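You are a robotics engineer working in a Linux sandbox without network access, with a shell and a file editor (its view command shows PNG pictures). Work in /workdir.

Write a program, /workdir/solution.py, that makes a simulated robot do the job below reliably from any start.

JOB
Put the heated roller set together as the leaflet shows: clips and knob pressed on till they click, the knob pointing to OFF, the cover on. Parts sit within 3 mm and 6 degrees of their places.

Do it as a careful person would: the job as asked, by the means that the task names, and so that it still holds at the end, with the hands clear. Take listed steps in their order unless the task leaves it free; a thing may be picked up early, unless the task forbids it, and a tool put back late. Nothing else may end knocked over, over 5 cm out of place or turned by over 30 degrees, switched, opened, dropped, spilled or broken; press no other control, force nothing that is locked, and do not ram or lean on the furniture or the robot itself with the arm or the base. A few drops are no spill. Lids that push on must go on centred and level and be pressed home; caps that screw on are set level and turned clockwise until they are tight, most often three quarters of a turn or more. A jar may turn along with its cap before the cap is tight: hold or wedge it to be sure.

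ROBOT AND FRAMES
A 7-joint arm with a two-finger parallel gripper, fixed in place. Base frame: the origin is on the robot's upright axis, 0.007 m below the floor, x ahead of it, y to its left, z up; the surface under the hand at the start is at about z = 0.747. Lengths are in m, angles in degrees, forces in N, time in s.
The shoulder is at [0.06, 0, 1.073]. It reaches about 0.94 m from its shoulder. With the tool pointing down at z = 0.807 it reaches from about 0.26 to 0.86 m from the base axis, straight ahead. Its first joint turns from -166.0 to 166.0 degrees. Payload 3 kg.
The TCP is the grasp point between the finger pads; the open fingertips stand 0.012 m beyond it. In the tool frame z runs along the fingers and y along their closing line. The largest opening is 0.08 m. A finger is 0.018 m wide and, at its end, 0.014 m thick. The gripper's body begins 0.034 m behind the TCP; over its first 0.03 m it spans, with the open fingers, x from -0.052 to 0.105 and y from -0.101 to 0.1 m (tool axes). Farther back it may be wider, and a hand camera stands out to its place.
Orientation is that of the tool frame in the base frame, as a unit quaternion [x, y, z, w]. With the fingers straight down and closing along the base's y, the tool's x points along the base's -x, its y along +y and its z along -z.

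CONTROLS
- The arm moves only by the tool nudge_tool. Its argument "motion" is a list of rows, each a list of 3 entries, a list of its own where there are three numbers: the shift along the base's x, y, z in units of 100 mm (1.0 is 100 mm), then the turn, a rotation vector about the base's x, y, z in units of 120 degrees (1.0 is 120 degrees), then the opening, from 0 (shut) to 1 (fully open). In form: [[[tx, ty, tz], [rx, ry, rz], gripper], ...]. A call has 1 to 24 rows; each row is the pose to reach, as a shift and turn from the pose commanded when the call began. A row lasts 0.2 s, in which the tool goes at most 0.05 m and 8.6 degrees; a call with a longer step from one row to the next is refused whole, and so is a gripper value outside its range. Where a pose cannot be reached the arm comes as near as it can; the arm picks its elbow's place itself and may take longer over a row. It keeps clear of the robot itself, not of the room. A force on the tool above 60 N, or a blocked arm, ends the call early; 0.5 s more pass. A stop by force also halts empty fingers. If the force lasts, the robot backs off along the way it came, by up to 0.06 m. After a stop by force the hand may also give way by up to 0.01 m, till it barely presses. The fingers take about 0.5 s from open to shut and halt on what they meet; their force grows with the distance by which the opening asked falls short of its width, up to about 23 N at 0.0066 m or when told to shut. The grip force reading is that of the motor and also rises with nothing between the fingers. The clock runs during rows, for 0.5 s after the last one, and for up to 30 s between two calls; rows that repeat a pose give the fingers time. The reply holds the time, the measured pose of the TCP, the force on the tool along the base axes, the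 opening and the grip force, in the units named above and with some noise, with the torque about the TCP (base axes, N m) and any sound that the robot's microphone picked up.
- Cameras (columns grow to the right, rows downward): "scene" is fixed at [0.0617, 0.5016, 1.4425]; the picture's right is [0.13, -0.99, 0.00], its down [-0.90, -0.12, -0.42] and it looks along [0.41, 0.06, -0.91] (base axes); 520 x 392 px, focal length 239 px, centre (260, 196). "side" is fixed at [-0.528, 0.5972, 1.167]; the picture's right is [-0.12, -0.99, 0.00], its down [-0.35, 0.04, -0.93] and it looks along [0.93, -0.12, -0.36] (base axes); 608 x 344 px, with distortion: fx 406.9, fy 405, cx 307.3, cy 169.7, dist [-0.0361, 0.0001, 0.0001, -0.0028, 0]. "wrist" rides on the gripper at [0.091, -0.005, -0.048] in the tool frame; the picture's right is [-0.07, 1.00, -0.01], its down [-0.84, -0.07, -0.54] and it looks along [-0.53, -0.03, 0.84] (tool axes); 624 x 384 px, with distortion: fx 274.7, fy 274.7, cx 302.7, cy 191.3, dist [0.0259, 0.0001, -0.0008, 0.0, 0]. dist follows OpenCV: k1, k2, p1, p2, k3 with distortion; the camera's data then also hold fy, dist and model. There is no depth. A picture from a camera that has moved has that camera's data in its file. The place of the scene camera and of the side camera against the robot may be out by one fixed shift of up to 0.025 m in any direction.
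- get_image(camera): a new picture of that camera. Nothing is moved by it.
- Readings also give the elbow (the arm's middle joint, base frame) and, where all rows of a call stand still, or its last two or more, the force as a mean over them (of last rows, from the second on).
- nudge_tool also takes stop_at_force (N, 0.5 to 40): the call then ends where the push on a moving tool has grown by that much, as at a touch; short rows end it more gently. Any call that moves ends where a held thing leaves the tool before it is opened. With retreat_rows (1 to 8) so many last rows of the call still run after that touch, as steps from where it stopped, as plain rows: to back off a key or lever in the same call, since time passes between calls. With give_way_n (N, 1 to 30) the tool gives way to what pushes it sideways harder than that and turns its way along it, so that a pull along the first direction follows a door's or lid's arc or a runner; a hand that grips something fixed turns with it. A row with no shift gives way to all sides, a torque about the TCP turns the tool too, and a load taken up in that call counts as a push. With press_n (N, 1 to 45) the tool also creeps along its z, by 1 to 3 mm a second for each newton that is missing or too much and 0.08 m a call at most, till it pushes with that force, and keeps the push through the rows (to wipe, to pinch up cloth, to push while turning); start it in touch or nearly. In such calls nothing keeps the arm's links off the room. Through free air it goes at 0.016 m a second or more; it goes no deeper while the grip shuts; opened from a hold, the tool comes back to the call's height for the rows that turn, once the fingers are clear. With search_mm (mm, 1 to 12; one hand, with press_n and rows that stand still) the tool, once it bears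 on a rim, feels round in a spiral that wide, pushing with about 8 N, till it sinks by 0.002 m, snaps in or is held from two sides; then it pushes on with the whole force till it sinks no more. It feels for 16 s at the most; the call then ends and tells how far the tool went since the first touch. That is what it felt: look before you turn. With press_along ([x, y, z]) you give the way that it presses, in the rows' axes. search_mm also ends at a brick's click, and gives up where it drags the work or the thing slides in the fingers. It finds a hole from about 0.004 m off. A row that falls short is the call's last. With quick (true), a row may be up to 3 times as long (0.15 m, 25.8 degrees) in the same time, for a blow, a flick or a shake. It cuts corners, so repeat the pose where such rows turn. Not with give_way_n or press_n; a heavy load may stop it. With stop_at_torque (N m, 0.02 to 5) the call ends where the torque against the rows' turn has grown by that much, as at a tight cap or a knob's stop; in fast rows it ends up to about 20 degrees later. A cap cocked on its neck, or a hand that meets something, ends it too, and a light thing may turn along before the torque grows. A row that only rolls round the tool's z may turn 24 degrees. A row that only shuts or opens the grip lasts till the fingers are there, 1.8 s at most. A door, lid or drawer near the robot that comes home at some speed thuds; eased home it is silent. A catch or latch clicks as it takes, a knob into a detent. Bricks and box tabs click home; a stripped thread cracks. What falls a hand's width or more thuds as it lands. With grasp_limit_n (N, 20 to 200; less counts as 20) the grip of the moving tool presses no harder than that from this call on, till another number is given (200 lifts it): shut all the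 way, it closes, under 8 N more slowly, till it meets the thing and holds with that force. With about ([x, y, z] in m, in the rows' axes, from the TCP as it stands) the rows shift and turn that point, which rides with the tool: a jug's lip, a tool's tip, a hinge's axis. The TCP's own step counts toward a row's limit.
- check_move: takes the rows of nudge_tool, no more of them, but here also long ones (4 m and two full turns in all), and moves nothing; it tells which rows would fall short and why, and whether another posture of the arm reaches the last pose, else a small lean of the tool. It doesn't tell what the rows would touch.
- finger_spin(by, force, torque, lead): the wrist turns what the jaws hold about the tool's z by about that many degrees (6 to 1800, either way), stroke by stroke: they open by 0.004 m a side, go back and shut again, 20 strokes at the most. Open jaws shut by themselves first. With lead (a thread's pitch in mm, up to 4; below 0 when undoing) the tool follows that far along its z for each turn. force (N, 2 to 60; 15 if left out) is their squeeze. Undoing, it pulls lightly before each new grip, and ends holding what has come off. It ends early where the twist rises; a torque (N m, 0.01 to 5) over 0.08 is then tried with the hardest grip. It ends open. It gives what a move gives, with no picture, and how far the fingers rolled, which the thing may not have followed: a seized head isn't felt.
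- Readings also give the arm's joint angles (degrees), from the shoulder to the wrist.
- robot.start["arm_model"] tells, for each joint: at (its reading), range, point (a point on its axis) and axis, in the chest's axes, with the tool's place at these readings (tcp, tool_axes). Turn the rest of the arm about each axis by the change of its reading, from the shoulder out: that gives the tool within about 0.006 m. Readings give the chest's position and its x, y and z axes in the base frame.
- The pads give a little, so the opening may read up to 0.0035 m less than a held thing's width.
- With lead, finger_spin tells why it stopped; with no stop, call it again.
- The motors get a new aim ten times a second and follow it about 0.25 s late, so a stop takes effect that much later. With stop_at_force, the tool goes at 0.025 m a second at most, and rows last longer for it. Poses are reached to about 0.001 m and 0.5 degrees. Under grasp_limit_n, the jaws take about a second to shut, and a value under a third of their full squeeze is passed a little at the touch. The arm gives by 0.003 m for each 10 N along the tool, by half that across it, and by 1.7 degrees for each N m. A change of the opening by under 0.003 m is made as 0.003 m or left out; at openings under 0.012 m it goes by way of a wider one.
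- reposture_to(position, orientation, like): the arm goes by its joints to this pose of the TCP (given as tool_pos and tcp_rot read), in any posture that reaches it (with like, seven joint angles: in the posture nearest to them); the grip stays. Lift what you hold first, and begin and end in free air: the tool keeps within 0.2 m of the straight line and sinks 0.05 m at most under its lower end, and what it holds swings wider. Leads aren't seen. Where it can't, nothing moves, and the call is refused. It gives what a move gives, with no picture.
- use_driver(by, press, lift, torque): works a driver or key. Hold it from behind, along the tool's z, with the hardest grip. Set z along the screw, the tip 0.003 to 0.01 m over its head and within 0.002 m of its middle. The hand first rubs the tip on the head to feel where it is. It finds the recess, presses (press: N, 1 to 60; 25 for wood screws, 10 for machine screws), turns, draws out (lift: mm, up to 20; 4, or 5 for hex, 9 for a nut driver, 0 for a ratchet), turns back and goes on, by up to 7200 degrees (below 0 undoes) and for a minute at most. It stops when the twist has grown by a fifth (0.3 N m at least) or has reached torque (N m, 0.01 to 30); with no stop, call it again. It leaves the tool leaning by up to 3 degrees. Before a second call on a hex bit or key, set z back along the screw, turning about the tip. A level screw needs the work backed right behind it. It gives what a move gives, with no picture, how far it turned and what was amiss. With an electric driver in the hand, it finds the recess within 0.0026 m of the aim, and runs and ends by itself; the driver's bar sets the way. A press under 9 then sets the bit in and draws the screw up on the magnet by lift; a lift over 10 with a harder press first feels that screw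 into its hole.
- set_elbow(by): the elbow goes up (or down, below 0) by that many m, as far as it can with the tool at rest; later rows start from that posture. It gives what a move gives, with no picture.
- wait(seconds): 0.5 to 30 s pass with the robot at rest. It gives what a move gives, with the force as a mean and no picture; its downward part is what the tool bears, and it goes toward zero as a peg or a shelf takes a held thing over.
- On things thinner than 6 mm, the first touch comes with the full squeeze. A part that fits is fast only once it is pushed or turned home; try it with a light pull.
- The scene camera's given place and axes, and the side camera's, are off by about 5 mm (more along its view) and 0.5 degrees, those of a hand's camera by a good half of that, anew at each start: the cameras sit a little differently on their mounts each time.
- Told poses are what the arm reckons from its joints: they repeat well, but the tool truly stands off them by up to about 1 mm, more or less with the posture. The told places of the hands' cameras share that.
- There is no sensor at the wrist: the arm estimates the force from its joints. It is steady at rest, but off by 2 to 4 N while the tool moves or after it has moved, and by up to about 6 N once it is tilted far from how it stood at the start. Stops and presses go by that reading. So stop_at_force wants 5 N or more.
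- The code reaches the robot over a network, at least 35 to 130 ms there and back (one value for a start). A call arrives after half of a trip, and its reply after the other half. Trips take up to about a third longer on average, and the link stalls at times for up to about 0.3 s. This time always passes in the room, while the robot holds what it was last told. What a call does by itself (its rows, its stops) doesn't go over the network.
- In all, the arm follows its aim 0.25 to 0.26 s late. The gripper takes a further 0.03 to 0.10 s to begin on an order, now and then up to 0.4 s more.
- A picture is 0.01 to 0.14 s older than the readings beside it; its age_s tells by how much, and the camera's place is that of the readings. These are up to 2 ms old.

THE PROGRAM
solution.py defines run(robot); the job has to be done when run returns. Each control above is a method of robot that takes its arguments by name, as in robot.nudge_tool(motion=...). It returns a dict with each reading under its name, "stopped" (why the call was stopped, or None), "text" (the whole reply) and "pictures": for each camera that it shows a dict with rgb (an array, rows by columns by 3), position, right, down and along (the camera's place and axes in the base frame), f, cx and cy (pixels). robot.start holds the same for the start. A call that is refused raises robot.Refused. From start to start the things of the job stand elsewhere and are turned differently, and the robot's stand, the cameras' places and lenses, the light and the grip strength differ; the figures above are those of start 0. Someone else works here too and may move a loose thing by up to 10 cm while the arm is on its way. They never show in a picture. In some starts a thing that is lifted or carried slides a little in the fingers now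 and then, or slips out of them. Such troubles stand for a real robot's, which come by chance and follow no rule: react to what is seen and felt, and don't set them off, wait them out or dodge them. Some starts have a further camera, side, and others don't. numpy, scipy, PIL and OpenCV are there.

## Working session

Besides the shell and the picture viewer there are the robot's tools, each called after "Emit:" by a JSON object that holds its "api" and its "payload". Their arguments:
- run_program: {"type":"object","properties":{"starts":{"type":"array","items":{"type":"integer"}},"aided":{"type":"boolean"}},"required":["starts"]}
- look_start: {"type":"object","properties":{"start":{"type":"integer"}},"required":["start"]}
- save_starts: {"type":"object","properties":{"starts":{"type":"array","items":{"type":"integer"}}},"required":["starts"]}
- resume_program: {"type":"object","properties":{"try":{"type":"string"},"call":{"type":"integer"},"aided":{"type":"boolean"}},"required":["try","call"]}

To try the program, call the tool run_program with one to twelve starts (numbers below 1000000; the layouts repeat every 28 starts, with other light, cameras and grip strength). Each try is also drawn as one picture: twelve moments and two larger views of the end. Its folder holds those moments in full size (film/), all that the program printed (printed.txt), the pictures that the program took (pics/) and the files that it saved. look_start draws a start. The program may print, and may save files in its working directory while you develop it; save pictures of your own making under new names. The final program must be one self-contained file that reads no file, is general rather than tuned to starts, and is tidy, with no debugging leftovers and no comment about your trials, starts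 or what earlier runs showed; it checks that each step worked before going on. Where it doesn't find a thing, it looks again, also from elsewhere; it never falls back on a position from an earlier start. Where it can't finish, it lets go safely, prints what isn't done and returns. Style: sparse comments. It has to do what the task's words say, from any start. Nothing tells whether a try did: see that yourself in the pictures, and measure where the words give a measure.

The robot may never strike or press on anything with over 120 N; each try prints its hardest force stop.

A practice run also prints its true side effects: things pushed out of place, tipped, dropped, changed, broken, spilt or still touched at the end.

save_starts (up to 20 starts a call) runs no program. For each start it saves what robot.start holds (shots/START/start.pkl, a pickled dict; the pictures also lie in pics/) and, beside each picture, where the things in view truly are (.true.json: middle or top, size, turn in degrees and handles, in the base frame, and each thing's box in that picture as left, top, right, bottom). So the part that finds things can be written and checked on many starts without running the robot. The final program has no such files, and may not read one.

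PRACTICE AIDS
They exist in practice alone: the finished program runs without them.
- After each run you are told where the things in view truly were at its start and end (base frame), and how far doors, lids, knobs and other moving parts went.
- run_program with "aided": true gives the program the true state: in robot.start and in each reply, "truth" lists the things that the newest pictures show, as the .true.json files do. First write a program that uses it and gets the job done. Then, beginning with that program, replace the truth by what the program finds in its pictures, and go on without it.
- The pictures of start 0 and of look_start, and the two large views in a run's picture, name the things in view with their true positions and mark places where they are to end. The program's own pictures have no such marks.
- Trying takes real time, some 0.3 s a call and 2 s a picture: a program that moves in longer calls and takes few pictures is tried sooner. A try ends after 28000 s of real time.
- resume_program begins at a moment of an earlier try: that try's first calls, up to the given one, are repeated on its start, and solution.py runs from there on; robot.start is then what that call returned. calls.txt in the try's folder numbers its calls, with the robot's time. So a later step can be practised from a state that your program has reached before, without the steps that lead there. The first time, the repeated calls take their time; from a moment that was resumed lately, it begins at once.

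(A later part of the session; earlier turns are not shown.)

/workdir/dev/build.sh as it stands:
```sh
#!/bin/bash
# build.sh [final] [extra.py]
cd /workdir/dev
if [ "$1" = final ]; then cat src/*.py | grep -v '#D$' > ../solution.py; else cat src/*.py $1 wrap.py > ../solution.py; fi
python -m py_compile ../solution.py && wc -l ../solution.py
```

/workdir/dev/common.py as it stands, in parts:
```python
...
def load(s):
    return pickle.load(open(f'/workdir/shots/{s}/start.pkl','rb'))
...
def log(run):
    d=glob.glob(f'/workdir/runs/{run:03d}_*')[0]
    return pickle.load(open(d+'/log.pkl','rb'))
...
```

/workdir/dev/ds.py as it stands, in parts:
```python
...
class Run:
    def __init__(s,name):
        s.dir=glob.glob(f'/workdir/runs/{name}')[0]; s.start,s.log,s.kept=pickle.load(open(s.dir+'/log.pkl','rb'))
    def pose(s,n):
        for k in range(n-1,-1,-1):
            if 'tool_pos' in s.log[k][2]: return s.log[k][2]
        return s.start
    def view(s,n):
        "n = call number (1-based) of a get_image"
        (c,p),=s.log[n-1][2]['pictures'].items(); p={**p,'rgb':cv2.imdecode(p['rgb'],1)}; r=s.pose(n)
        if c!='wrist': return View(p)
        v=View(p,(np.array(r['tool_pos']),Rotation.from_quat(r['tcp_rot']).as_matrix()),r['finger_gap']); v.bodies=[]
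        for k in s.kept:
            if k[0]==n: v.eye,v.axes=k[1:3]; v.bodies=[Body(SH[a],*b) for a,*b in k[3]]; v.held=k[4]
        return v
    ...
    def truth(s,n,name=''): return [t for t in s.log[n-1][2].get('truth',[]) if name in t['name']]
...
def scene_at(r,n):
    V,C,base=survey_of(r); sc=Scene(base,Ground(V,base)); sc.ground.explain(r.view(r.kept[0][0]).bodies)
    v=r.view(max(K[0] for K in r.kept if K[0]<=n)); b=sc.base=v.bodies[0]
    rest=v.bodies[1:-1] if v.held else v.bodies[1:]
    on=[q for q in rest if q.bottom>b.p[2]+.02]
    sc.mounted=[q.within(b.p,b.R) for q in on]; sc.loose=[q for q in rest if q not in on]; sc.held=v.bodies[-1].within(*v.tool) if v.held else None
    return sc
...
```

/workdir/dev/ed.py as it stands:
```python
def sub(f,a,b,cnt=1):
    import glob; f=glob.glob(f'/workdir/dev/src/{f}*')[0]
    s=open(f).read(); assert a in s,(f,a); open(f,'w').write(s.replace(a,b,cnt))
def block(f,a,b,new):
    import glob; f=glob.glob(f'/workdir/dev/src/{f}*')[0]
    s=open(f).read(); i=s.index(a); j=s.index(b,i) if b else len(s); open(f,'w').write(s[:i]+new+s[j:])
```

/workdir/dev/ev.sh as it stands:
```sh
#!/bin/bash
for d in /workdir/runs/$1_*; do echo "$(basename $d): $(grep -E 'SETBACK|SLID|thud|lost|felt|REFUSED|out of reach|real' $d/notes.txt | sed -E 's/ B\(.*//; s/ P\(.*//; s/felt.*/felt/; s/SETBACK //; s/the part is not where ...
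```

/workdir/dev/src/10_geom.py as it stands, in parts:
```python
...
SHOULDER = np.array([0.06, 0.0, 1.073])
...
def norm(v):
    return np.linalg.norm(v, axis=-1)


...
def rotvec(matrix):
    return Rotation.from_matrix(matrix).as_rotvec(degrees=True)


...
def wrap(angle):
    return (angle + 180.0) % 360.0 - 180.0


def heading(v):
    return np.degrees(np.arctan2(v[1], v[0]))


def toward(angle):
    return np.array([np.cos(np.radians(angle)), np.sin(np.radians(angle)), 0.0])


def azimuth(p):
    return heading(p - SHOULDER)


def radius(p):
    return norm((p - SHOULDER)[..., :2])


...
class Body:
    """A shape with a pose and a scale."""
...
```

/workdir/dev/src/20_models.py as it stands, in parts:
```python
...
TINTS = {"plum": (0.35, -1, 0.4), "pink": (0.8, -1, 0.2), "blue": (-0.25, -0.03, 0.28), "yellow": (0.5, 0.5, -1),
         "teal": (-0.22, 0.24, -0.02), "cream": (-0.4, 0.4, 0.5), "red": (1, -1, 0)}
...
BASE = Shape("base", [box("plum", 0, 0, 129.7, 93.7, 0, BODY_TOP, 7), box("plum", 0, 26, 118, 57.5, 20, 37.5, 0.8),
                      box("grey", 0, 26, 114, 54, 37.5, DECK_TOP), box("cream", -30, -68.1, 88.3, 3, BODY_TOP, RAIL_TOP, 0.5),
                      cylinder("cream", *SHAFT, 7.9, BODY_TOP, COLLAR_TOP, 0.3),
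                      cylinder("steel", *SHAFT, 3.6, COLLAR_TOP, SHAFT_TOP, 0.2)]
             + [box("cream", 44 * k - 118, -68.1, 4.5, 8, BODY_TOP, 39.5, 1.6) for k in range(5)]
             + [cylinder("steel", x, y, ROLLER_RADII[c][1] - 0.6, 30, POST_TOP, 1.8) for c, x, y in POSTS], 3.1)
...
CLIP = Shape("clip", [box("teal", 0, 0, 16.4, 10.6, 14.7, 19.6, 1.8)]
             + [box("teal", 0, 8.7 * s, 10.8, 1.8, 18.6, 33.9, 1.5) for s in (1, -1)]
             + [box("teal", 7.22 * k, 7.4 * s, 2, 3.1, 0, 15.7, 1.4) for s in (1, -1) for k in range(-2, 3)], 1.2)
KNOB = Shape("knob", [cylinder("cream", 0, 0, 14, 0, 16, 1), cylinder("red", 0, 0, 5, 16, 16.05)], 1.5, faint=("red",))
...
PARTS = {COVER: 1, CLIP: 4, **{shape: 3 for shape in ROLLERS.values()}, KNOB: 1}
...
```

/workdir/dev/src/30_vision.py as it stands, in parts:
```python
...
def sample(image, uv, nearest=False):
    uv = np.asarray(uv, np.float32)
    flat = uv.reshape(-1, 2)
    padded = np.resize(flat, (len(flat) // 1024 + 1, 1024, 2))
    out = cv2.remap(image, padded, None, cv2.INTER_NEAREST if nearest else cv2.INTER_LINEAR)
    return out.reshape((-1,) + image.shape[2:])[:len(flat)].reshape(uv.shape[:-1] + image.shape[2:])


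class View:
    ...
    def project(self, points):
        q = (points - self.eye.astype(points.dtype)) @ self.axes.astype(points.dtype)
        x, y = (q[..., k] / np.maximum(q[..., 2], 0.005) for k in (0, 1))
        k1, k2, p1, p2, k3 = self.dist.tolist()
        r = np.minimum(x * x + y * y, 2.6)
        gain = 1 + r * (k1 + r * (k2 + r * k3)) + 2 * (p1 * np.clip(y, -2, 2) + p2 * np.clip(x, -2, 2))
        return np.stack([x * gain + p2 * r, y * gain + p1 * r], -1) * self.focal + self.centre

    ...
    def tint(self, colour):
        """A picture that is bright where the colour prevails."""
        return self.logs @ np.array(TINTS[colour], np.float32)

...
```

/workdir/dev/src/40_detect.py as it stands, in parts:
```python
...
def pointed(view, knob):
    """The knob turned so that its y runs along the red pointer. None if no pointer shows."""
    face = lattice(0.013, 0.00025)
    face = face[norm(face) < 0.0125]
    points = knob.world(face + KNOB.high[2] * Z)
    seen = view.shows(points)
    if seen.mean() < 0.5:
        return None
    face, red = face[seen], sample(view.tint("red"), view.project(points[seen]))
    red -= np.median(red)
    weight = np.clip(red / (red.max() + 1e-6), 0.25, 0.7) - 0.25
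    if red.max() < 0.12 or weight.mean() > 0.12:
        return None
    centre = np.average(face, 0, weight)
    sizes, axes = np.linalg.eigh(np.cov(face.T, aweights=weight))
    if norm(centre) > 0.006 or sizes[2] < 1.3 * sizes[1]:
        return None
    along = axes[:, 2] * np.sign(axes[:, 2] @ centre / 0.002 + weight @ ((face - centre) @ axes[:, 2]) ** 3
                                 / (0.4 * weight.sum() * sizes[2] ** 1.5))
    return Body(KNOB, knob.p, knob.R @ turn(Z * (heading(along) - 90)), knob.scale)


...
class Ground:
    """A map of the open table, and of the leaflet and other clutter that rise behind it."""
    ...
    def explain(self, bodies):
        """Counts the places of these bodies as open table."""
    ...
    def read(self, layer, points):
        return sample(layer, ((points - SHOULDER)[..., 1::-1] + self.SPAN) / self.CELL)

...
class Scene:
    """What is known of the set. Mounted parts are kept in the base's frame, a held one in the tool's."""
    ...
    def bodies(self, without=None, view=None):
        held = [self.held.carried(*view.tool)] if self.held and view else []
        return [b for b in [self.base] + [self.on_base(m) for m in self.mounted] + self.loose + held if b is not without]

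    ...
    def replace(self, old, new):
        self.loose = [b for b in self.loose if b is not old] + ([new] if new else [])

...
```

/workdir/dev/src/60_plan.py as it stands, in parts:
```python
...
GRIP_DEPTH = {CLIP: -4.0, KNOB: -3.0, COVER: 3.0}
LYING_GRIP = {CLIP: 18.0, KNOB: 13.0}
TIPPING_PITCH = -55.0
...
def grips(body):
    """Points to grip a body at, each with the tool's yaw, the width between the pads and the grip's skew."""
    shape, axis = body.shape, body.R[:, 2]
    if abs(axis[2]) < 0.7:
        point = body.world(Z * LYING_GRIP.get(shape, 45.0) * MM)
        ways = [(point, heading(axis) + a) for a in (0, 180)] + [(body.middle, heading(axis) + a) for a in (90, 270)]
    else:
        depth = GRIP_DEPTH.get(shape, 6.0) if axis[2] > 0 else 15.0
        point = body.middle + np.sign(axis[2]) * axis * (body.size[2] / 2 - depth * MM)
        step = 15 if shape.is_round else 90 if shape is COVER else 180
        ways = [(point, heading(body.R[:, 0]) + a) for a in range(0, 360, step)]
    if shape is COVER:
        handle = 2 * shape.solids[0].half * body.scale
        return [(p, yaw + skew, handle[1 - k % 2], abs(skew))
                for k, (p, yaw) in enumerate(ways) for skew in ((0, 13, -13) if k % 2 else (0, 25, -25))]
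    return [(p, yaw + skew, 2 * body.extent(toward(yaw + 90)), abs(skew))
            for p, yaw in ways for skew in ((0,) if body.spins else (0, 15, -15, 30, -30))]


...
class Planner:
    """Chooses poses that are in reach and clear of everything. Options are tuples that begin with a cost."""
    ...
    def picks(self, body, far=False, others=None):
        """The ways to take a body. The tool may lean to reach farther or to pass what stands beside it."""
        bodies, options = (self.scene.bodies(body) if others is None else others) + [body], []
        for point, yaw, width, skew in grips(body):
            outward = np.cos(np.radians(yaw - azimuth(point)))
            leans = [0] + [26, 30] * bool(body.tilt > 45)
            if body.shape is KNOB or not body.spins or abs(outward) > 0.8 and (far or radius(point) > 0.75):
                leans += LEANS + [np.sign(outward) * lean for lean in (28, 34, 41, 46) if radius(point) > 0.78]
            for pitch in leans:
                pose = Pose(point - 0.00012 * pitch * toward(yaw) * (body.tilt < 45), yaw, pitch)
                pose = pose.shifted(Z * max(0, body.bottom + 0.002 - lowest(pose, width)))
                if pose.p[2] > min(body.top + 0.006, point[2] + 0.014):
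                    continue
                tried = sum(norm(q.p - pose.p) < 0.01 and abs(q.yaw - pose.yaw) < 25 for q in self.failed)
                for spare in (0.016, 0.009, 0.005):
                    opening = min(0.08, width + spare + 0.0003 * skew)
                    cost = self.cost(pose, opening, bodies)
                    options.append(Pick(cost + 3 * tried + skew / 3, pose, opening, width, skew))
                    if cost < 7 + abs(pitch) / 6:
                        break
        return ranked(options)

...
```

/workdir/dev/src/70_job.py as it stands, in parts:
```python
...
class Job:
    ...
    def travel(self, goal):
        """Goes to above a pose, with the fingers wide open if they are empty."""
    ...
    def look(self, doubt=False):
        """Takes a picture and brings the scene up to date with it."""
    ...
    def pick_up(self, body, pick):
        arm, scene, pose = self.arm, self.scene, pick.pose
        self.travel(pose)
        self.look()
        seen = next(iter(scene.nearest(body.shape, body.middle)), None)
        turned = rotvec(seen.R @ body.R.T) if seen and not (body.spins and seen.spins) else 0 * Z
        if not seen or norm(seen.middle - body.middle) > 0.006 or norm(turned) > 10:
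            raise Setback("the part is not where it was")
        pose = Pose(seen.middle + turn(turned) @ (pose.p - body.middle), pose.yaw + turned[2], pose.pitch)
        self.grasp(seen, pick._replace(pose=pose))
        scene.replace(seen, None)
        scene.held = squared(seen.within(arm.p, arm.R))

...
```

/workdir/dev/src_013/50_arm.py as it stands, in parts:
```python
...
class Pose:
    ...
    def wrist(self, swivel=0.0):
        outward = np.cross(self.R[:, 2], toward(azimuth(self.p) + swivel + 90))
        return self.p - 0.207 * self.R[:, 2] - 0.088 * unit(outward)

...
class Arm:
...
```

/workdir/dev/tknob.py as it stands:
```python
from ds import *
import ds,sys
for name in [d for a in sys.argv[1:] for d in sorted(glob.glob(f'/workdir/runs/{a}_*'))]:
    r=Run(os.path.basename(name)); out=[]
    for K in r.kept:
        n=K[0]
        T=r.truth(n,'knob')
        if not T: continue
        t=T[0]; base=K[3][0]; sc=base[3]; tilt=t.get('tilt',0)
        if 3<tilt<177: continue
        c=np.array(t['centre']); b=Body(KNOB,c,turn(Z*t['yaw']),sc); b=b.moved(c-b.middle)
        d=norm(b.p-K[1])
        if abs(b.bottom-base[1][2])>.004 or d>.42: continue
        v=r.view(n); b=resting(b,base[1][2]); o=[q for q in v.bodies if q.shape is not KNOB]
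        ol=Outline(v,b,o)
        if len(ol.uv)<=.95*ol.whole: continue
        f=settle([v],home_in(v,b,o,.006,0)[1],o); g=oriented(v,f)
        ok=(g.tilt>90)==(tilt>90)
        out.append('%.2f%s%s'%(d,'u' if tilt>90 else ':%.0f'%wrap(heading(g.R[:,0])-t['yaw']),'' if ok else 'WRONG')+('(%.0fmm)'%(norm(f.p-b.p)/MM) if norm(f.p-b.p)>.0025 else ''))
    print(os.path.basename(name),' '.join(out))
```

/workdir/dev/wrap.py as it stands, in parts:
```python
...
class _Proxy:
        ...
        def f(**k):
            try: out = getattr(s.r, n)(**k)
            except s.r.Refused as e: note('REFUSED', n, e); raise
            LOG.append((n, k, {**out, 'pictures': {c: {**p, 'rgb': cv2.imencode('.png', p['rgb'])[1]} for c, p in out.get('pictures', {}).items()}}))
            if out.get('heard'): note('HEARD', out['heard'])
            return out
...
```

View /workdir/tmp/a.png

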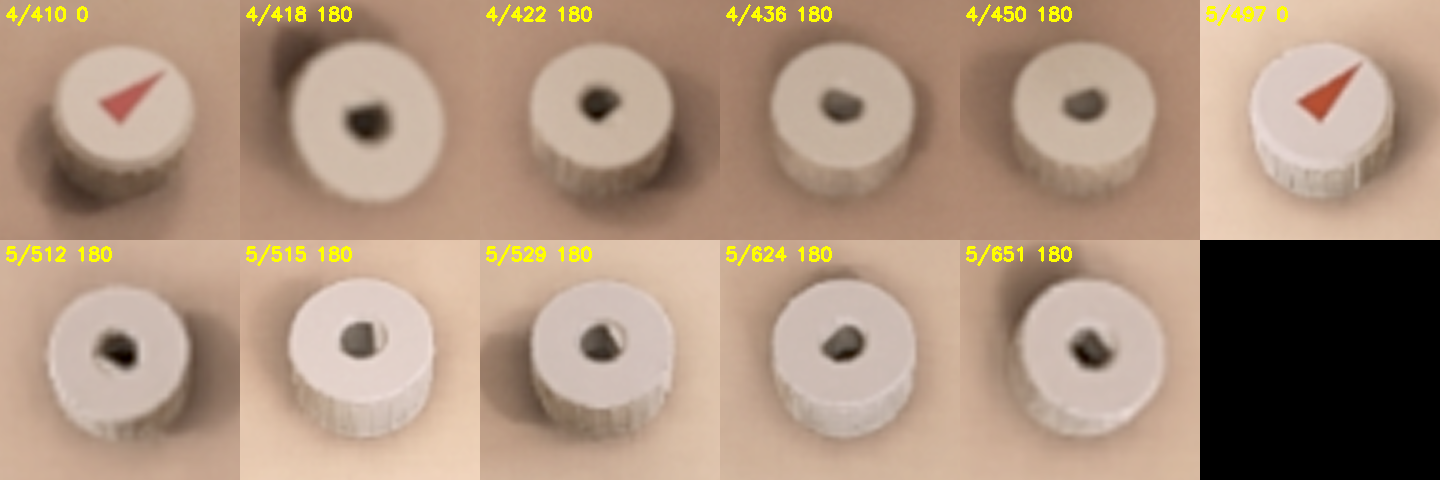

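```bash
cd /workdir/dev; cat > e.py <<'EOF'
from ed import *
sub('40','''    face, red = face[seen], sample(view.tint("red"), view.project(points[seen]))
    red -= np.median(red)
''','''    face, rgb = face[seen], sample(view.rgb, view.project(points[seen])) + 1
    red = rgb / np.median(rgb, 0) @ TINTS["red"]
''')
sub('60','''LYING_GRIP =''','''UPENDED_DEPTH = {CLIP: 15.0}
LYING_GRIP =''')
sub('60','if axis[2] > 0 else 15.0','if axis[2] > 0 else UPENDED_DEPTH.get(shape, 0.0)')
sub('60','toward(yaw) * (body.tilt < 45), yaw, pitch)','toward(yaw) * (abs(body.tilt - 90) > 45), yaw, pitch)')
sub('70','''        turned = rotvec(seen.R @ body.R.T) if seen and not (body.spins and seen.spins) else 0 * Z
''','''        alike = not seen or all(b.spins and (b.shape is not KNOB or b.tilt > 90) for b in (body, seen))
        turned = 0 * Z if alike else rotvec(seen.R @ body.R.T)
''')
EOF
python e.py
python - <<'EOF'
s=open('/workdir/dev/ds.py').read()
s=s.replace("s.start,s.log,s.kept=pickle.load(open(s.dir+'/log.pkl','rb'))","s.start,s.log,s.kept=pickle.load(open(s.dir+'/log.pkl','rb')); s.kept=[k for k in s.kept if s.log[k[0]-1][0]=='get_image']")
open('/workdir/dev/ds.py','w').write(s)
EOF
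python tknob.py 012 013 014 | sed -E 's/ 0\.[0-9]+(u|:-?[0-3])( |$)/ /g; s/ 0\.[0-9]+(u|:-?[0-3])( |$)/ /g; s/ 0\.(3|4|2[6-9])[0-9]*:-?[0-9]+( |$)/ /g;s/ 0\.(3|4|2[6-9])[0-9]*:-?[0-9]+( |$)/ /g' | cut -c1-300
cat > mkres.py <<'EOF'
"mkres.py RUN:CALL ... -> xres.py: state for resume_program (dev only)"
from ds import *
import sys,base64,zlib
S=[]
for a in sys.argv[1:]:
    name,n=a.split(':'); n=int(n); r=Run(name); sc=scene_at(r,n); v=r.view(r.kept[0][0]); R=v.tool[1]
    mount=np.r_[(v.eye-v.told[0])@R, rotvec(v.axes@v.told[1].T)@R]; f=lambda b:(b.shape.name,b.p.tolist(),b.R.tolist(),float(b.scale))
    S.append((list(r.pose(n)['tool_pos']),mount.tolist(),np.packbits(sc.ground.bare).tobytes(),f(sc.base),[f(b) for b in sc.mounted],[f(b) for b in sc.loose]))
    print(a,len(sc.mounted),[b.shape.name for b in sc.loose])
open('xres.py','w').write('''
import base64, zlib, pickle
_S = pickle.loads(zlib.decompress(base64.b64decode(%r)))
def _survey(self):
    _, mount, bare, base, mounted, loose = min(_S, key=lambda s: norm(self.arm.p - s[0]))
    SH = {s.name: s for s in [BASE, *PARTS]}; B = lambda b: Body(SH[b[0]], np.array(b[1]), np.array(b[2]), b[3])
    base = B(base); g = Ground([], base); g.bare = np.unpackbits(np.frombuffer(bare, np.uint8))[:g.bare.size].reshape(g.bare.shape) > 0; g.explain([])
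    self.arm.mount = np.array(mount); self.scene = Scene(base, g); self.planner = Planner(self.scene)
    self.scene.mounted, self.scene.loose = [B(b) for b in mounted], [B(b) for b in loose]; self.scene.last_lost = self.arm.p
    self.travel(self.arm.pose); self.look()
    _hook(self)
def _hook(self): pass
_mount = Job.mount
Job.survey = _survey
Job.mount = lambda self, seat: any(norm(m.p - seat.p) < .002 for m in self.scene.mounted) or _mount(self, seat)
'''%base64.b64encode(zlib.compress(pickle.dumps(S))))
EOF
python mkres.py 014_start4:417 014_start5:511; ./build.sh xres.py; sed -n '415,419p' ../runs/014_start4/calls.txt | cut -c1-120
```

```text
012_start13 0.32:8 0.21:-1 0.21:1 0.21:-0 
012_start2 0.30:-1 0.21:-0 0.21:-1 0.21:1 
012_start20 
012_start23 0.33:-11 0.24:1 
012_start24 
012_start3 0.39:4 
013_start12 0.25:1(3mm) 0.35:-159(3mm) 0.34:1(3mm) 0.34:1(4mm) 
013_start16 
013_start2 0.22u 0.21u 0.21u 0.21:1
013_start20 0.36:1(3mm) 
013_start24 0.32:6 
013_start8 
014_start0 0.41:-15 0.35:-8 
014_start1 0.25:2 0.24:1 
014_start10 0.33:2 
014_start11 0.31:-2(3mm) 0.34:-6(4mm) 
014_start14 0.41:-0WRONG 
014_start15 
014_start16 
014_start4 0.34:5 0.20u 0.20u 0.20u 0.20u 
014_start5 0.28u 0.20u 0.28u(4mm) 0.21u 0.21u 0.21u 0.21u 0.21u 
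014_start6 0.22:-1 0.34:-6 
014_start7 
014_start9 0.21:0
014_start4:417 13 ['cover', 'knob']
014_start5:511 13 ['cover']
1608 ../solution.py
415 632.6 s nudge_tool
416 633.4 s nudge_tool
417 635.5 s nudge_tool
418 635.6 s get_image
419 640.0 s check_move
```

Emit:
{"api": "resume_program", "payload": {"try": "014_start4", "call": 417, "aided": true}}

```text
start 4: the program ran to its end; ended at 770 s after 91 calls; force stops 0; side effects: none; picture: runs/015_start4/film.png
truly, at the start (base frame, m): plum roller base middle [0.614, 0.439, 0.776], turned -32.0 degrees; pink set roller middle [0.418, 0.385, 0.768], turned 173.0 degrees; blue set roller middle [0.482, 0.575, 0.768], turned 87.0 degrees; pink set roller middle [0.459, 0.228, 0.768], turned -81.0 degrees; pink set roller middle [0.476, 0.323, 0.768], turned 5.0 degrees; yellow set roller middle [0.363, 0.432, 0.768], turned 121.0 degrees; blue set roller middle [0.391, 0.789, 0.768], turned 133.0 degrees; yellow set roller middle [0.209, 0.514, 0.768], turned -91.0 degrees; blue set roller middle [0.461, 0.624, 0.768], turned 116.0 degrees; yellow set roller middle [0.366, 0.529, 0.768], turned 126.0 degrees; clear roller cover middle [0.804, 0.203, 0.787], turned -91.0 degrees; teal claw clip middle [0.853, 0.038, 0.748], turned -28.0 degrees; teal claw clip middle [0.37, 0.357, 0.748], turned 158.0 degrees; teal claw clip middle [0.579, 0.109, 0.748], turned -88.0 degrees; teal claw clip middle [0.706, 0.003, 0.748], turned -113.0 degrees; cream heat knob middle [0.527, 0.172, 0.746], turned 144.0 degrees
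truly, at the end (base frame, m): plum roller base middle [0.614, 0.439, 0.776], turned -32.0 degrees; pink set roller middle [0.666, 0.468, 0.804], turned -159.0 degrees; blue set roller middle [0.619, 0.498, 0.804], turned 100.0 degrees; pink set roller middle [0.571, 0.528, 0.804], turned -54.0 degrees; pink set roller middle [0.714, 0.437, 0.804], turned 3.0 degrees; yellow set roller middle [0.691, 0.388, 0.804], turned 148.0 degrees; blue set roller middle [0.574, 0.462, 0.804], turned 115.0 degrees; yellow set roller middle [0.535, 0.486, 0.804], turned -168.0 degrees; blue set roller middle [0.652, 0.412, 0.804], turned 99.0 degrees; yellow set roller middle [0.613, 0.438, 0.804], turned 49.0 degrees; clear roller cover middle [0.628, 0.461, 0.816], turned -32.0 degrees; teal claw clip middle [0.5, 0.433, 0.784], turned 148.0 degrees; teal claw clip middle [0.609, 0.364, 0.784], turned -32.0 degrees; teal claw clip middle [0.572, 0.387, 0.784], turned -33.0 degrees; teal claw clip middle [0.536, 0.41, 0.784], turned 148.0 degrees; cream heat knob middle [0.659, 0.334, 0.777], turned -35.0 degrees
The roller set is put together.
```

```bash
cd /workdir/dev; cut -c1-170 ../runs/015_start4/notes.txt; grep -h -A12 'plan knob' ../runs/014_*/notes.txt | grep seated | cut -c1-100
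```

```text
2 lost knob 0.29 0.07 B(0.5265 0.1721 0.7454 t0 y145)
2 found knob 1.96 B(0.5403 0.1647 0.7454 t180 y-0)
3 plan knob B(0.5403 0.1647 0.7454 t180 y-0) P(r0.51 az19 z0.754 tw26 p22) 16 0 7 P(r0.55 az20 z0.757 tw20 p-55) -55
8 gripped -0.9 [-0.1 0.6 -0.3] [0.9 0.3 0.8]
12 held [-0.6 0.0 -0.7] 0.9 [-5.7 0.0 4.5] 6.8 [0.22, 0.78, 0.97] 1.2
16 plan knob B(0.5740 0.1853 0.7512 t90 y-50) P(r0.54 az20 z0.754 tw20 p22) 16 0 7 P(r0.55 az20 z0.756 tw20 p-55) -55
19 base lost 0.006 313 0.709 0.549
19 SETBACK knob the part is not where it was
20 plan knob B(0.5736 0.1945 0.7512 t90 y-51) P(r0.54 az21 z0.754 tw18 p22) 16 0 7 P(r0.55 az20 z0.756 tw20 p-55) -55
22 base lost 0.006 316 0.737 0.58
25 gripped -0.9 [0.2 -0.1 -0.3] [0.8 -0.3 0.3]
29 held [-0.4 -0.2 -0.8] 0 [-5.1 -0.3 2.9] 0.6 [0.0, 1.0, 1.0] 0.9
33 plan knob B(0.5785 0.1889 0.7454 t0 y-95) P(r0.55 az20 z0.756 tw20 p0) 16 0 3 P(r0.69 az29 z0.788 tw74 p-0) None
36 SETBACK knob the part is not where it was
37 plan knob B(0.5793 0.1874 0.7454 t0 y160) P(r0.55 az20 z0.756 tw-85 p0) 16 0 5 P(r0.69 az29 z0.788 tw74 p0) None
42 gripped -1.2 [-0.4 0.3 -0.5] [1.3 0.4 0.3]
46 held [-0.1 -0.1 -0.3] -0.2 [0.6 -0.1 -0.7] 0.6 [0.92, 0.96, 0.96] 0.3
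48 held [0.0 -0.1 0.0] -0.1 [0.6 -0.1 -0.3] 0.6 [1.0, 1.0, 1.0] 0.1
50 halt stopped in row 5: the force on the tool changed by as much as was asked; the commanded pos [0.3 0.1 7.3] [0.4 -0.2 2.4]
51 lowered [0.4 -0.1 6.7] [0.4 0.8 0.8]
53 held [-0.3 -0.1 -0.2] 0.1 [1.0 -0.1 -1.0] 1.8 [0.83, 1.0, 1.0] 0.4
55 lowered [0.3 0.3 0.5] [-0.4 -0.9 3.6]
59 seated 1.5 [-0.2 -0.3 -0.0] -2.78 1
64 halt stopped in row 8: the force on the tool changed by as much as was asked; the commanded pos [-0.3 0.3 3.3] [0.6 1.4 2.2]
64 touch P(r0.69 az29 z0.797 tw74 p0) [-0.3 0.3 1.3] [0.6 1.4 2.2]
65 press 98.2 [-2.2 -0.1 9.7] 0
66 press 98.1 [-3.0 -1.1 16.5] 0
67 press 98 [-5.6 -1.2 23.6] 0
68 press 98 [-6.1 -2.3 30.2] 0
69 HEARD snap
69 press 97 [-8.9 -4.9 35.7] 1
73 seated 1.5 [0.4 -0.6 -0.0] -2.28 1
74 plan cover B(0.8043 0.2031 0.7864 t0 y89) P(r0.77 az15 z0.832 tw-16 p0) 16 0 4 P(r0.73 az39 z0.863 tw19 p0) None
79 gripped 0.9 [-0.7 0.1 -0.2] [1.1 2.0 2.5]
82 held [3.0 -0.1 -0.6] 1 [4.1 -0.1 -0.6] 1.8 [0.72, 1.0, 1.0] 2.2
82 SLID
84 held [0.4 -0.1 -0.3] 0.2 [0.4 -0.0 -0.3] 0.2 [0.96, 1.0, 1.0] 0.2
86 lowered [-0.3 -0.7 -0.2] [-2.0 -1.3 0.7]
90 seated 1.55 [0.1 -0.6 -0.0] -0.0498 0.906
91 real 171 cpu 23
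435 seated 1.49 [-0.4 -0.3 -0.0] 0.262 1
413 seated 1.57 [0.4 -0.5 0.0] -0.146 0.987
607 seated 1.52 [0.3 -0.5 -0.0] 0.105 0.974
413 seated 1.5 [-0.0 0.4 0.0] -0.334 1
468 seated 1.51 [0.8 -0.4 -0.0] 0.481 1
404 seated 1.5 [-0.2 0.2 0.0] 0.333 1
419 seated 1.48 [-0.3 0.1 0.0] 0.0926 1
375 seated 1.49 [0.6 -0.5 -0.0] 0.572 1
420 seated 1.47 [0.0 0.1 0.0] -0.828 0.987
462 seated 1.41 [0.6 -0.0 -0.0] -0.334 0.974
```

```bash
cd /workdir/dev; awk '$1>=192 && $1<=245' ../runs/014_start9/notes.txt | grep -v held | cut -c1-170; echo;  awk '$1>=320 && $1<=480' ../runs/014_start10/notes.txt | grep -v 'held\|gripped\|base lost'| cut -c1-170 | head -40
```

```text
195 plan clip B(0.0099 0.4604 0.7498 t90 y-53) P(r0.46 az96 z0.756 tw-60 p22) 16 0 8 P(r0.46 az96 z0.760 tw20 p-55) -55
200 halt None [0.2 -0.2 15.6] [1.0 1.5 -0.4]
200 SETBACK clip the part could not be gripped
201 out of reach P(r0.46 az96 z0.756 tw-60 p22) P(r0.46 az96 z0.760 tw20 p-55)
202 out of reach P(r0.46 az96 z0.756 tw-60 p22) P(r0.46 az96 z0.760 tw0 p-55)
203 out of reach P(r0.46 az96 z0.757 tw-60 p26) P(r0.46 az96 z0.759 tw20 p-55)
204 out of reach P(r0.46 az96 z0.757 tw-60 p26) P(r0.46 az96 z0.759 tw0 p-55)
205 out of reach P(r0.46 az96 z0.761 tw-60 p30) P(r0.46 az96 z0.758 tw20 p-55)
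206 out of reach P(r0.46 az96 z0.761 tw-60 p30) P(r0.46 az96 z0.758 tw0 p-55)
207 plan clip B(0.0109 0.4609 0.7498 t90 y-54) P(r0.46 az96 z0.754 tw30 p0) 16 0 3 P(r0.46 az96 z0.754 tw60 p0) 0
213 gripped 0.1 [-0.0 -0.6 0.0] [0.6 -0.1 0.6]
221 out of reach P(r0.46 az96 z0.756 tw-60 p22) P(r0.46 az96 z0.760 tw20 p-55)
222 out of reach P(r0.46 az96 z0.756 tw-60 p22) P(r0.46 az96 z0.760 tw0 p-55)
223 out of reach P(r0.46 az96 z0.757 tw-60 p26) P(r0.46 az96 z0.759 tw20 p-55)
224 out of reach P(r0.46 az96 z0.757 tw-60 p26) P(r0.46 az96 z0.759 tw0 p-55)
225 out of reach P(r0.46 az96 z0.761 tw-60 p30) P(r0.46 az96 z0.758 tw20 p-55)
226 out of reach P(r0.46 az96 z0.761 tw-60 p30) P(r0.46 az96 z0.758 tw0 p-55)
227 plan clip B(0.0095 0.4607 0.7498 t90 y-54) P(r0.46 az96 z0.754 tw30 p0) 16 0 3 P(r0.52 az95 z0.754 tw30 p0) 0
233 gripped 0.1 [-0.1 -0.2 -0.3] [0.8 1.4 0.0]
241 plan clip B(0.0089 0.5202 0.7498 t90 y-54) P(r0.52 az96 z0.756 tw-60 p22) 16 0 8 P(r0.52 az95 z0.760 tw20 p-55) -55

320 press 12.9 [-4.4 -4.6 52.2] 0
321 press 12.9 [-3.4 -2.9 53.5] 0
322 press 12.8 [-2.3 -4.0 55.2] 0
326 seated 1.64 [-0.1 0.2 0.0] 0.523 0.872
327 plan clip B(0.4259 0.1854 0.7516 t90 y-98) P(r0.41 az27 z0.758 tw-35 p22) 16 0 8 P(r0.48 az27 z0.762 tw-20 p-55) -55
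341 out of reach P(r0.48 az27 z0.778 tw69 p0) P(r0.67 az52 z0.807 tw98 p0)
342 out of reach P(r0.48 az27 z0.778 tw69 p-8) P(r0.67 az52 z0.807 tw98 p-8)
343 out of reach P(r0.48 az27 z0.778 tw70 p8) P(r0.67 az51 z0.807 tw98 p8)
344 plan clip B(0.4838 0.2188 0.7576 t0 y-83) P(r0.48 az27 z0.778 tw69 p0) 16 0 4 P(r0.48 az27 z0.778 tw30 p0) 0
358 out of reach P(r0.48 az27 z0.778 tw30 p0) P(r0.67 az52 z0.807 tw98 p-0)
359 out of reach P(r0.48 az27 z0.778 tw30 p-8) P(r0.67 az52 z0.807 tw98 p-8)
360 out of reach P(r0.48 az27 z0.778 tw30 p8) P(r0.67 az51 z0.807 tw98 p8)
361 plan clip B(0.4899 0.2201 0.7576 t0 y-123) P(r0.48 az27 z0.778 tw30 p0) 16 0 3 P(r0.48 az27 z0.778 tw30 p0) 0
375 out of reach P(r0.48 az27 z0.778 tw30 p0) P(r0.67 az52 z0.807 tw98 p0)
376 out of reach P(r0.48 az27 z0.778 tw30 p-8) P(r0.67 az52 z0.807 tw98 p-8)
377 out of reach P(r0.48 az27 z0.778 tw30 p8) P(r0.67 az51 z0.807 tw98 p8)
378 plan clip B(0.4899 0.2198 0.7576 t0 y-123) P(r0.48 az27 z0.778 tw30 p0) 16 0 3 P(r0.54 az24 z0.778 tw30 p0) 0
391 SETBACK clip a part slipped out of the fingers
394 found clip 2.5 B(0.5456 0.2260 0.7576 t0 y56)
395 out of reach P(r0.54 az25 z0.778 tw31 p0) P(r0.67 az52 z0.807 tw98 p-0)
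396 out of reach P(r0.54 az25 z0.778 tw31 p-8) P(r0.67 az52 z0.807 tw98 p-8)
397 out of reach P(r0.53 az25 z0.778 tw31 p8) P(r0.67 az51 z0.807 tw98 p8)
398 plan clip B(0.5456 0.2260 0.7576 t0 y56) P(r0.54 az25 z0.778 tw31 p0) 16 0 3 P(r0.54 az24 z0.778 tw30 p0) 0
411 out of reach P(r0.54 az24 z0.778 tw30 p0) P(r0.67 az52 z0.807 tw98 p0)
412 out of reach P(r0.54 az24 z0.778 tw30 p-8) P(r0.67 az52 z0.807 tw98 p-8)
413 out of reach P(r0.54 az24 z0.778 tw30 p8) P(r0.67 az51 z0.807 tw98 p8)
414 plan clip B(0.5500 0.2202 0.7576 t0 y54) P(r0.54 az24 z0.778 tw30 p0) 16 0 3 P(r0.45 az34 z0.778 tw30 p0) 0
428 out of reach P(r0.45 az34 z0.778 tw30 p0) P(r0.67 az52 z0.807 tw98 p0)
429 out of reach P(r0.45 az34 z0.778 tw30 p-8) P(r0.67 az52 z0.807 tw98 p-8)
430 out of reach P(r0.45 az34 z0.778 tw30 p8) P(r0.67 az51 z0.807 tw98 p8)
431 plan clip B(0.4301 0.2504 0.7576 t0 y65) P(r0.45 az34 z0.778 tw30 p0) 16 0 3 P(r0.45 az34 z0.778 tw30 p0) 0
445 out of reach P(r0.45 az34 z0.778 tw30 p0) P(r0.67 az52 z0.807 tw98 p0)
446 out of reach P(r0.45 az34 z0.778 tw30 p-8) P(r0.67 az52 z0.807 tw98 p-8)
447 out of reach P(r0.45 az34 z0.778 tw30 p8) P(r0.67 az51 z0.807 tw98 p8)
448 plan clip B(0.4306 0.2500 0.7576 t0 y64) P(r0.45 az34 z0.778 tw30 p0) 16 0 3 P(r0.42 az42 z0.778 tw30 p0) 0
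462 out of reach P(r0.42 az42 z0.778 tw30 p0) P(r0.67 az52 z0.807 tw98 p-0)
463 out of reach P(r0.42 az42 z0.778 tw30 p-8) P(r0.67 az52 z0.807 tw98 p-8)
464 out of reach P(r0.42 az42 z0.778 tw30 p8) P(r0.67 az51 z0.807 tw98 p8)
465 plan clip B(0.3702 0.2797 0.7576 t0 y72) P(r0.42 az42 z0.778 tw30 p0) 16 0 3 P(r0.42 az42 z0.778 tw30 p0) 0
479 out of reach P(r0.42 az42 z0.778 tw30 p0) P(r0.67 az52 z0.807 tw98 p0)
```

```bash
cd /workdir/dev; cat > t.py <<'EOF'
from ds import *
r=Run('014_start9'); print([(j['range']) for j in r.start['arm_model']['joints']] if 'joints' in r.start['arm_model'] else r.start['arm_model'])
print([k for k in r.start.keys()])
for name,ns in (('014_start9',(195,200,201)),('014_start10',(341,))):
    r=Run(name)
    for n in ns: print(name,n,r.log[n-1][0],len(r.log[n-1][1].get('motion',[])),r.pose(n)['joint angles'],'\n',r.log[n-1][2]['text'][:700])
r=Run('014_start10')
for n in range(255,345,3):
    p=r.pose(n); a=Arm.__new__(Arm); a.clicks=0; a.read(p); print(n,'r%.2f az%.0f z%.2f tw%.0f p%.0f'%(radius(a.p),azimuth(a.p),a.p[2],a.pose.twist,a.pose.pitch),np.round(p['joint angles']).astype(int))
EOF
python t.py; awk '$1>=479 && $1<=560' ../runs/014_start10/notes.txt | grep  'plan'| cut -c1-170
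```

```text
{'at': [64.42, -25.33, 37.49, 143.83, 17.82, 58.15, 89.37], 'range': [[-164.0, 164.0], [-99.0, 99.0], [-164.0, 164.0], [6.0, 174.0], [-164.0, 164.0], [-33.0, 179.0], [-209.0, 119.0]], 'point': [[0.06, 0.0, 0.0], [0.06, 0.0, 0.0], [0.0016, -0.1219, 0.2856], [-0.0181, -0.0469, 0.3136], [-0.04, 0.3207, 0.177], [-0.04, 0.3207, 0.177], [-0.0392, 0.4085, 0.0698]], 'axis': [[0.0, 0.0, 1.0], [-0.902, 0.4318, 0.0], [-0.1847, -0.3858, 0.9039], [-0.9532, -0.1536, -0.2604], [0.0078, 0.8484, -0.5293], [-1.0, 0.0088, -0.0007], [0.0007, -0.0019, -1.0]], 'slides': [False, False, False, False, False, False, False], 'tcp': [-0.0391, 0.4083, -0.0302], 'tool_axes': [[-1.0, -0.0023, -0.0007], [-0.0023, 1.0, -0.0019], [0.0007, -0.0019, -1.0]]}
['stopped', 'text', 'time', 'tool_pos', 'tcp_rot', 'force', 'torque', 'finger_gap', 'finger_force', 'joint angles', 'elbow', 'chest position', 'chest axes', 'truth', 'pictures', 'arm_model']
014_start9 195 check_move 12 [80.2, 27.1, 11.8, 140.8, -22.5, 13.9, -13.8] 
 every row is in reach
014_start9 200 nudge_tool 7 [126.8, 27.1, -30.9, 142.1, -56.0, 7.5, 118.7] 
 time: 308.8
tool_pos: [0.0103, 0.4601, 0.7721]
tcp_rot: [-0.307, 0.932, 0.059, 0.182]
force: [1.0, 1.5, -0.4]
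torque: [-0.21, 0.04, 0.06]
finger_gap: 0.0468
finger_force: 0.0
joint angles: [126.8, 27.1, -30.9, 142.1, -56.0, 7.5, 118.7]
elbow: [-0.0301, 0.191, 1.3221]
out of reach, approached as far as the arm can: row 5 (row 5: the arm would meet the robot's body; short by 0.006 m and 0.0 degrees)
joints allow a turn about the tool's z of: [0.0, -340.0]
chest position: [0.0001, -0.0001, 1.073]
chest axes: [[1.0, 0.0, 0.0], [0.0, 1.0, 0.0], [0.0, 0.0, 1.0]]
014_start9 201 check_move 9 [126.8, 27.1, -30.9, 142.1, -56.0, 7.5, 118.7] 
 would fall short: row 3 (row 3: the arm would meet the robot's body; short by 0.018 m and 0.0 degrees; another posture of the arm reaches the last pose)
014_start10 341 check_move 12 [156.9, -72.6, -124.5, 91.3, -30.7, 97.2, 40.2] 
 would fall short: row 10, 11, 12 (row 10: joint 1 at its end (1 is at the shoulder); short by 0.07 m and 12.0 degrees; another posture of the arm reaches the last pose)
255 r0.69 az45 z0.87 tw105 p-1 [ 36  38  11  94  -9  48 -99]
258 r0.69 az45 z0.83 tw105 p0 [  36   42   11   94  -10   45 -100]
261 r0.69 az45 z0.81 tw105 p-0 [ 36  44  10  93 -10  43 -99]
264 r0.69 az45 z0.81 tw105 p-0 [ 36  44  10  94 -11  42 -99]
267 r0.69 az45 z0.81 tw105 p-1 [ 36  44  10  95 -11  41 -98]
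270 r0.69 az45 z0.81 tw105 p-1 [ 36  44  10  95 -11  40 -98]
273 r0.69 az45 z0.87 tw105 p-0 [ 34  38  12  94 -10  49 -99]
276 r0.69 az45 z0.87 tw105 p-0 [ 34  38  12  94 -10  48 -99]
279 r0.56 az23 z0.87 tw-26 p22 [ 63  21 -37 139   4   6  29]
282 r0.56 az23 z0.76 tw-27 p22 [ 48  38 -20 133   9  -7  28]
285 r0.57 az23 z0.88 tw-20 p-55 [ 28  55 -16  67  22 115   7]
288 r0.56 az23 z0.76 tw-20 p-55 [ 28  67 -16  62  24 108   6]
291 r0.56 az23 z0.88 tw-20 p-55 [ 28  54 -16  68  22 114   8]
294 r0.56 az23 z0.81 tw71 p-0 [ 32  27  -8 124   7  29 -76]
297 r0.56 az23 z0.90 tw72 p0 [ 31  17  -8 125   4  38 -74]
300 r0.68 az48 z0.83 tw102 p0 [  43   41    5   96   -4   43 -100]
303 r0.68 az48 z0.81 tw102 p0 [ 44  43   5  96  -5  42 -99]
306 r0.68 az48 z0.87 tw102 p0 [  44   36    5   97   -3   47 -100]
309 r0.68 az48 z0.87 tw102 p-0 [ 44  36   4  97  -4  47 -99]
312 r0.68 az48 z0.81 tw102 p0 [  44   42    5   96   -4   42 -100]
315 r0.68 az48 z0.81 tw102 p0 [  44   42    5   96   -4   41 -100]
318 r0.68 az48 z0.81 tw102 p0 [ 44  42   5  97  -5  40 -99]
321 r0.68 az48 z0.81 tw102 p-0 [ 44  42   5  98  -5  39 -99]
324 r0.68 az48 z0.87 tw102 p0 [  44   36    5   97   -3   47 -100]
327 r0.68 az48 z0.87 tw102 p0 [  44   36    5   97   -3   47 -100]
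330 r0.41 az27 z0.87 tw-35 p22 [ 60  -1 -39 157 -70  12  97]
333 r0.41 az27 z0.76 tw-35 p22 [ 85  45 -58 153 -50 -27 100]
336 r0.48 az27 z0.88 tw-20 p-55 [ 156  -57 -123   95  -19  103   38]
339 r0.48 az27 z0.76 tw-20 p-55 [ 157  -72 -124   91  -31   97   40]
342 r0.48 az27 z0.76 tw-20 p-55 [ 157  -73 -124   91  -31   97   40]
482 plan clip B(0.3698 0.2797 0.7576 t0 y72) P(r0.42 az42 z0.778 tw30 p0) 16 0 3 P(r0.42 az42 z0.778 tw30 p0) 0
508 plan clip B(0.3704 0.2801 0.7576 t0 y72) P(r0.42 az42 z0.778 tw30 p15) 16 0 6 P(r0.47 az81 z0.778 tw0 p15) 15
523 plan clip B(0.1303 0.4616 0.7576 t0 y81) P(r0.47 az81 z0.778 tw-0 p0) 16 0 3 P(r0.67 az52 z0.807 tw98 p-0) None
560 plan clip B(0.5737 0.0813 0.7516 t90 y-40) P(r0.52 az9 z0.758 tw41 p22) 16 0 7 P(r0.53 az21 z0.762 tw20 p-55) -55
```

```bash
cd /workdir/dev; cat > t.py <<'EOF'
from ds import *
rows=[]
for name in sorted(glob.glob('/workdir/runs/01[34]_*')):
    L=open(name+'/notes.txt').read().split('\n'); r=Run(os.path.basename(name)); tip=False
    for l in L:
        if ' plan ' in l: tip=l.endswith('-55')
        if 'gripped' in l and tip:
            n=int(l.split()[0]); a=Arm.__new__(Arm); a.clicks=0; a.read(r.pose(n))
            J=np.array([r.pose(k)['joint angles'] for k in range(n-3,min(n+8,len(r.log)))])
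            rows.append((norm(a.pose.wrist()-SHOULDER),a.pose.twist,np.abs(J[:,2]).max(),J[:,5].min(),J[:,6].max()))
for x in sorted(rows)[:22]: print('%.3f tw%.0f j3 %.0f j6 %.0f j7 %.0f'%x)
print(len(rows), max(x[2] for x in sorted(rows)[22:]))
# held knob pointer
for name in sorted(glob.glob('/workdir/runs/01[345]_*')):
    r=Run(os.path.basename(name)); out=[]
    for K in r.kept:
        if K[4] and K[3][-1][0]=='knob':
            T=r.truth(K[0],'knob'); v=r.view(K[0]); b=v.bodies[-1]
            if not T or T[0].get('tilt',0)>10 or b.tilt>10: continue
            g=pointed(v,b); out.append('%.1f/%s'%(wrap(heading(b.R[:,0])-T[0]['yaw']),g and '%.1f'%wrap(heading(g.R[:,0])-T[0]['yaw'])))
    print(os.path.basename(name),*out)
EOF
python t.py
```

```text
0.212 tw-21 j3 164 j6 -33 j7 2
0.305 tw-35 j3 124 j6 -27 j7 113
0.307 tw39 j3 16 j6 12 j7 -2
0.312 tw10 j3 19 j6 -0 j7 -17
0.314 tw9 j3 38 j6 2 j7 -16
0.316 tw-26 j3 76 j6 -28 j7 86
0.317 tw49 j3 23 j6 18 j7 -9
0.322 tw0 j3 53 j6 1 j7 -33
0.336 tw-52 j3 62 j6 -6 j7 118
0.349 tw-13 j3 49 j6 -20 j7 18
0.355 tw149 j3 15 j6 34 j7 -1
0.355 tw149 j3 15 j6 34 j7 -1
0.359 tw-23 j3 56 j6 -18 j7 37
0.360 tw11 j3 6 j6 0 j7 -7
0.367 tw-60 j3 31 j6 8 j7 119
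0.368 tw-87 j3 80 j6 13 j7 90
0.386 tw30 j3 40 j6 -15 j7 -11
0.390 tw-59 j3 48 j6 1 j7 106
0.390 tw0 j3 31 j6 -19 j7 34
0.392 tw-74 j3 54 j6 10 j7 109
0.396 tw-46 j3 62 j6 -5 j7 41
0.402 tw101 j3 29 j6 26 j7 3
85 70.5
013_start12 -0.1/0.4 -0.3/0.4
013_start16
013_start2 0.5/0.3 0.6/-0.0
013_start20 0.5/1.0 0.9/1.7
013_start24 0.2/13.5 0.7/17.9
013_start8 0.9/1.2 0.5/0.8 0.7/0.7
014_start0 0.2/3.1 -0.0/3.5
014_start1 0.6/0.9 0.2/0.8 0.6/0.5
014_start10 0.1/0.7 0.2/0.8
014_start11 0.5/-0.3 -0.3/0.4 0.3/1.2
014_start14 0.2/0.4 -0.3/0.0
014_start15 0.2/-7.7 0.2/-6.6 0.2/-7.1
014_start16 1.0/2.5 1.0/2.6
014_start4
014_start5
014_start6 0.5/1.9 -0.2/1.2
014_start7 0.6/1.4 0.5/1.5 0.5/1.3
014_start9 0.4/0.4 0.1/-0.0
015_start4 0.6/0.4 1.1/1.1 0.6/-0.7
```

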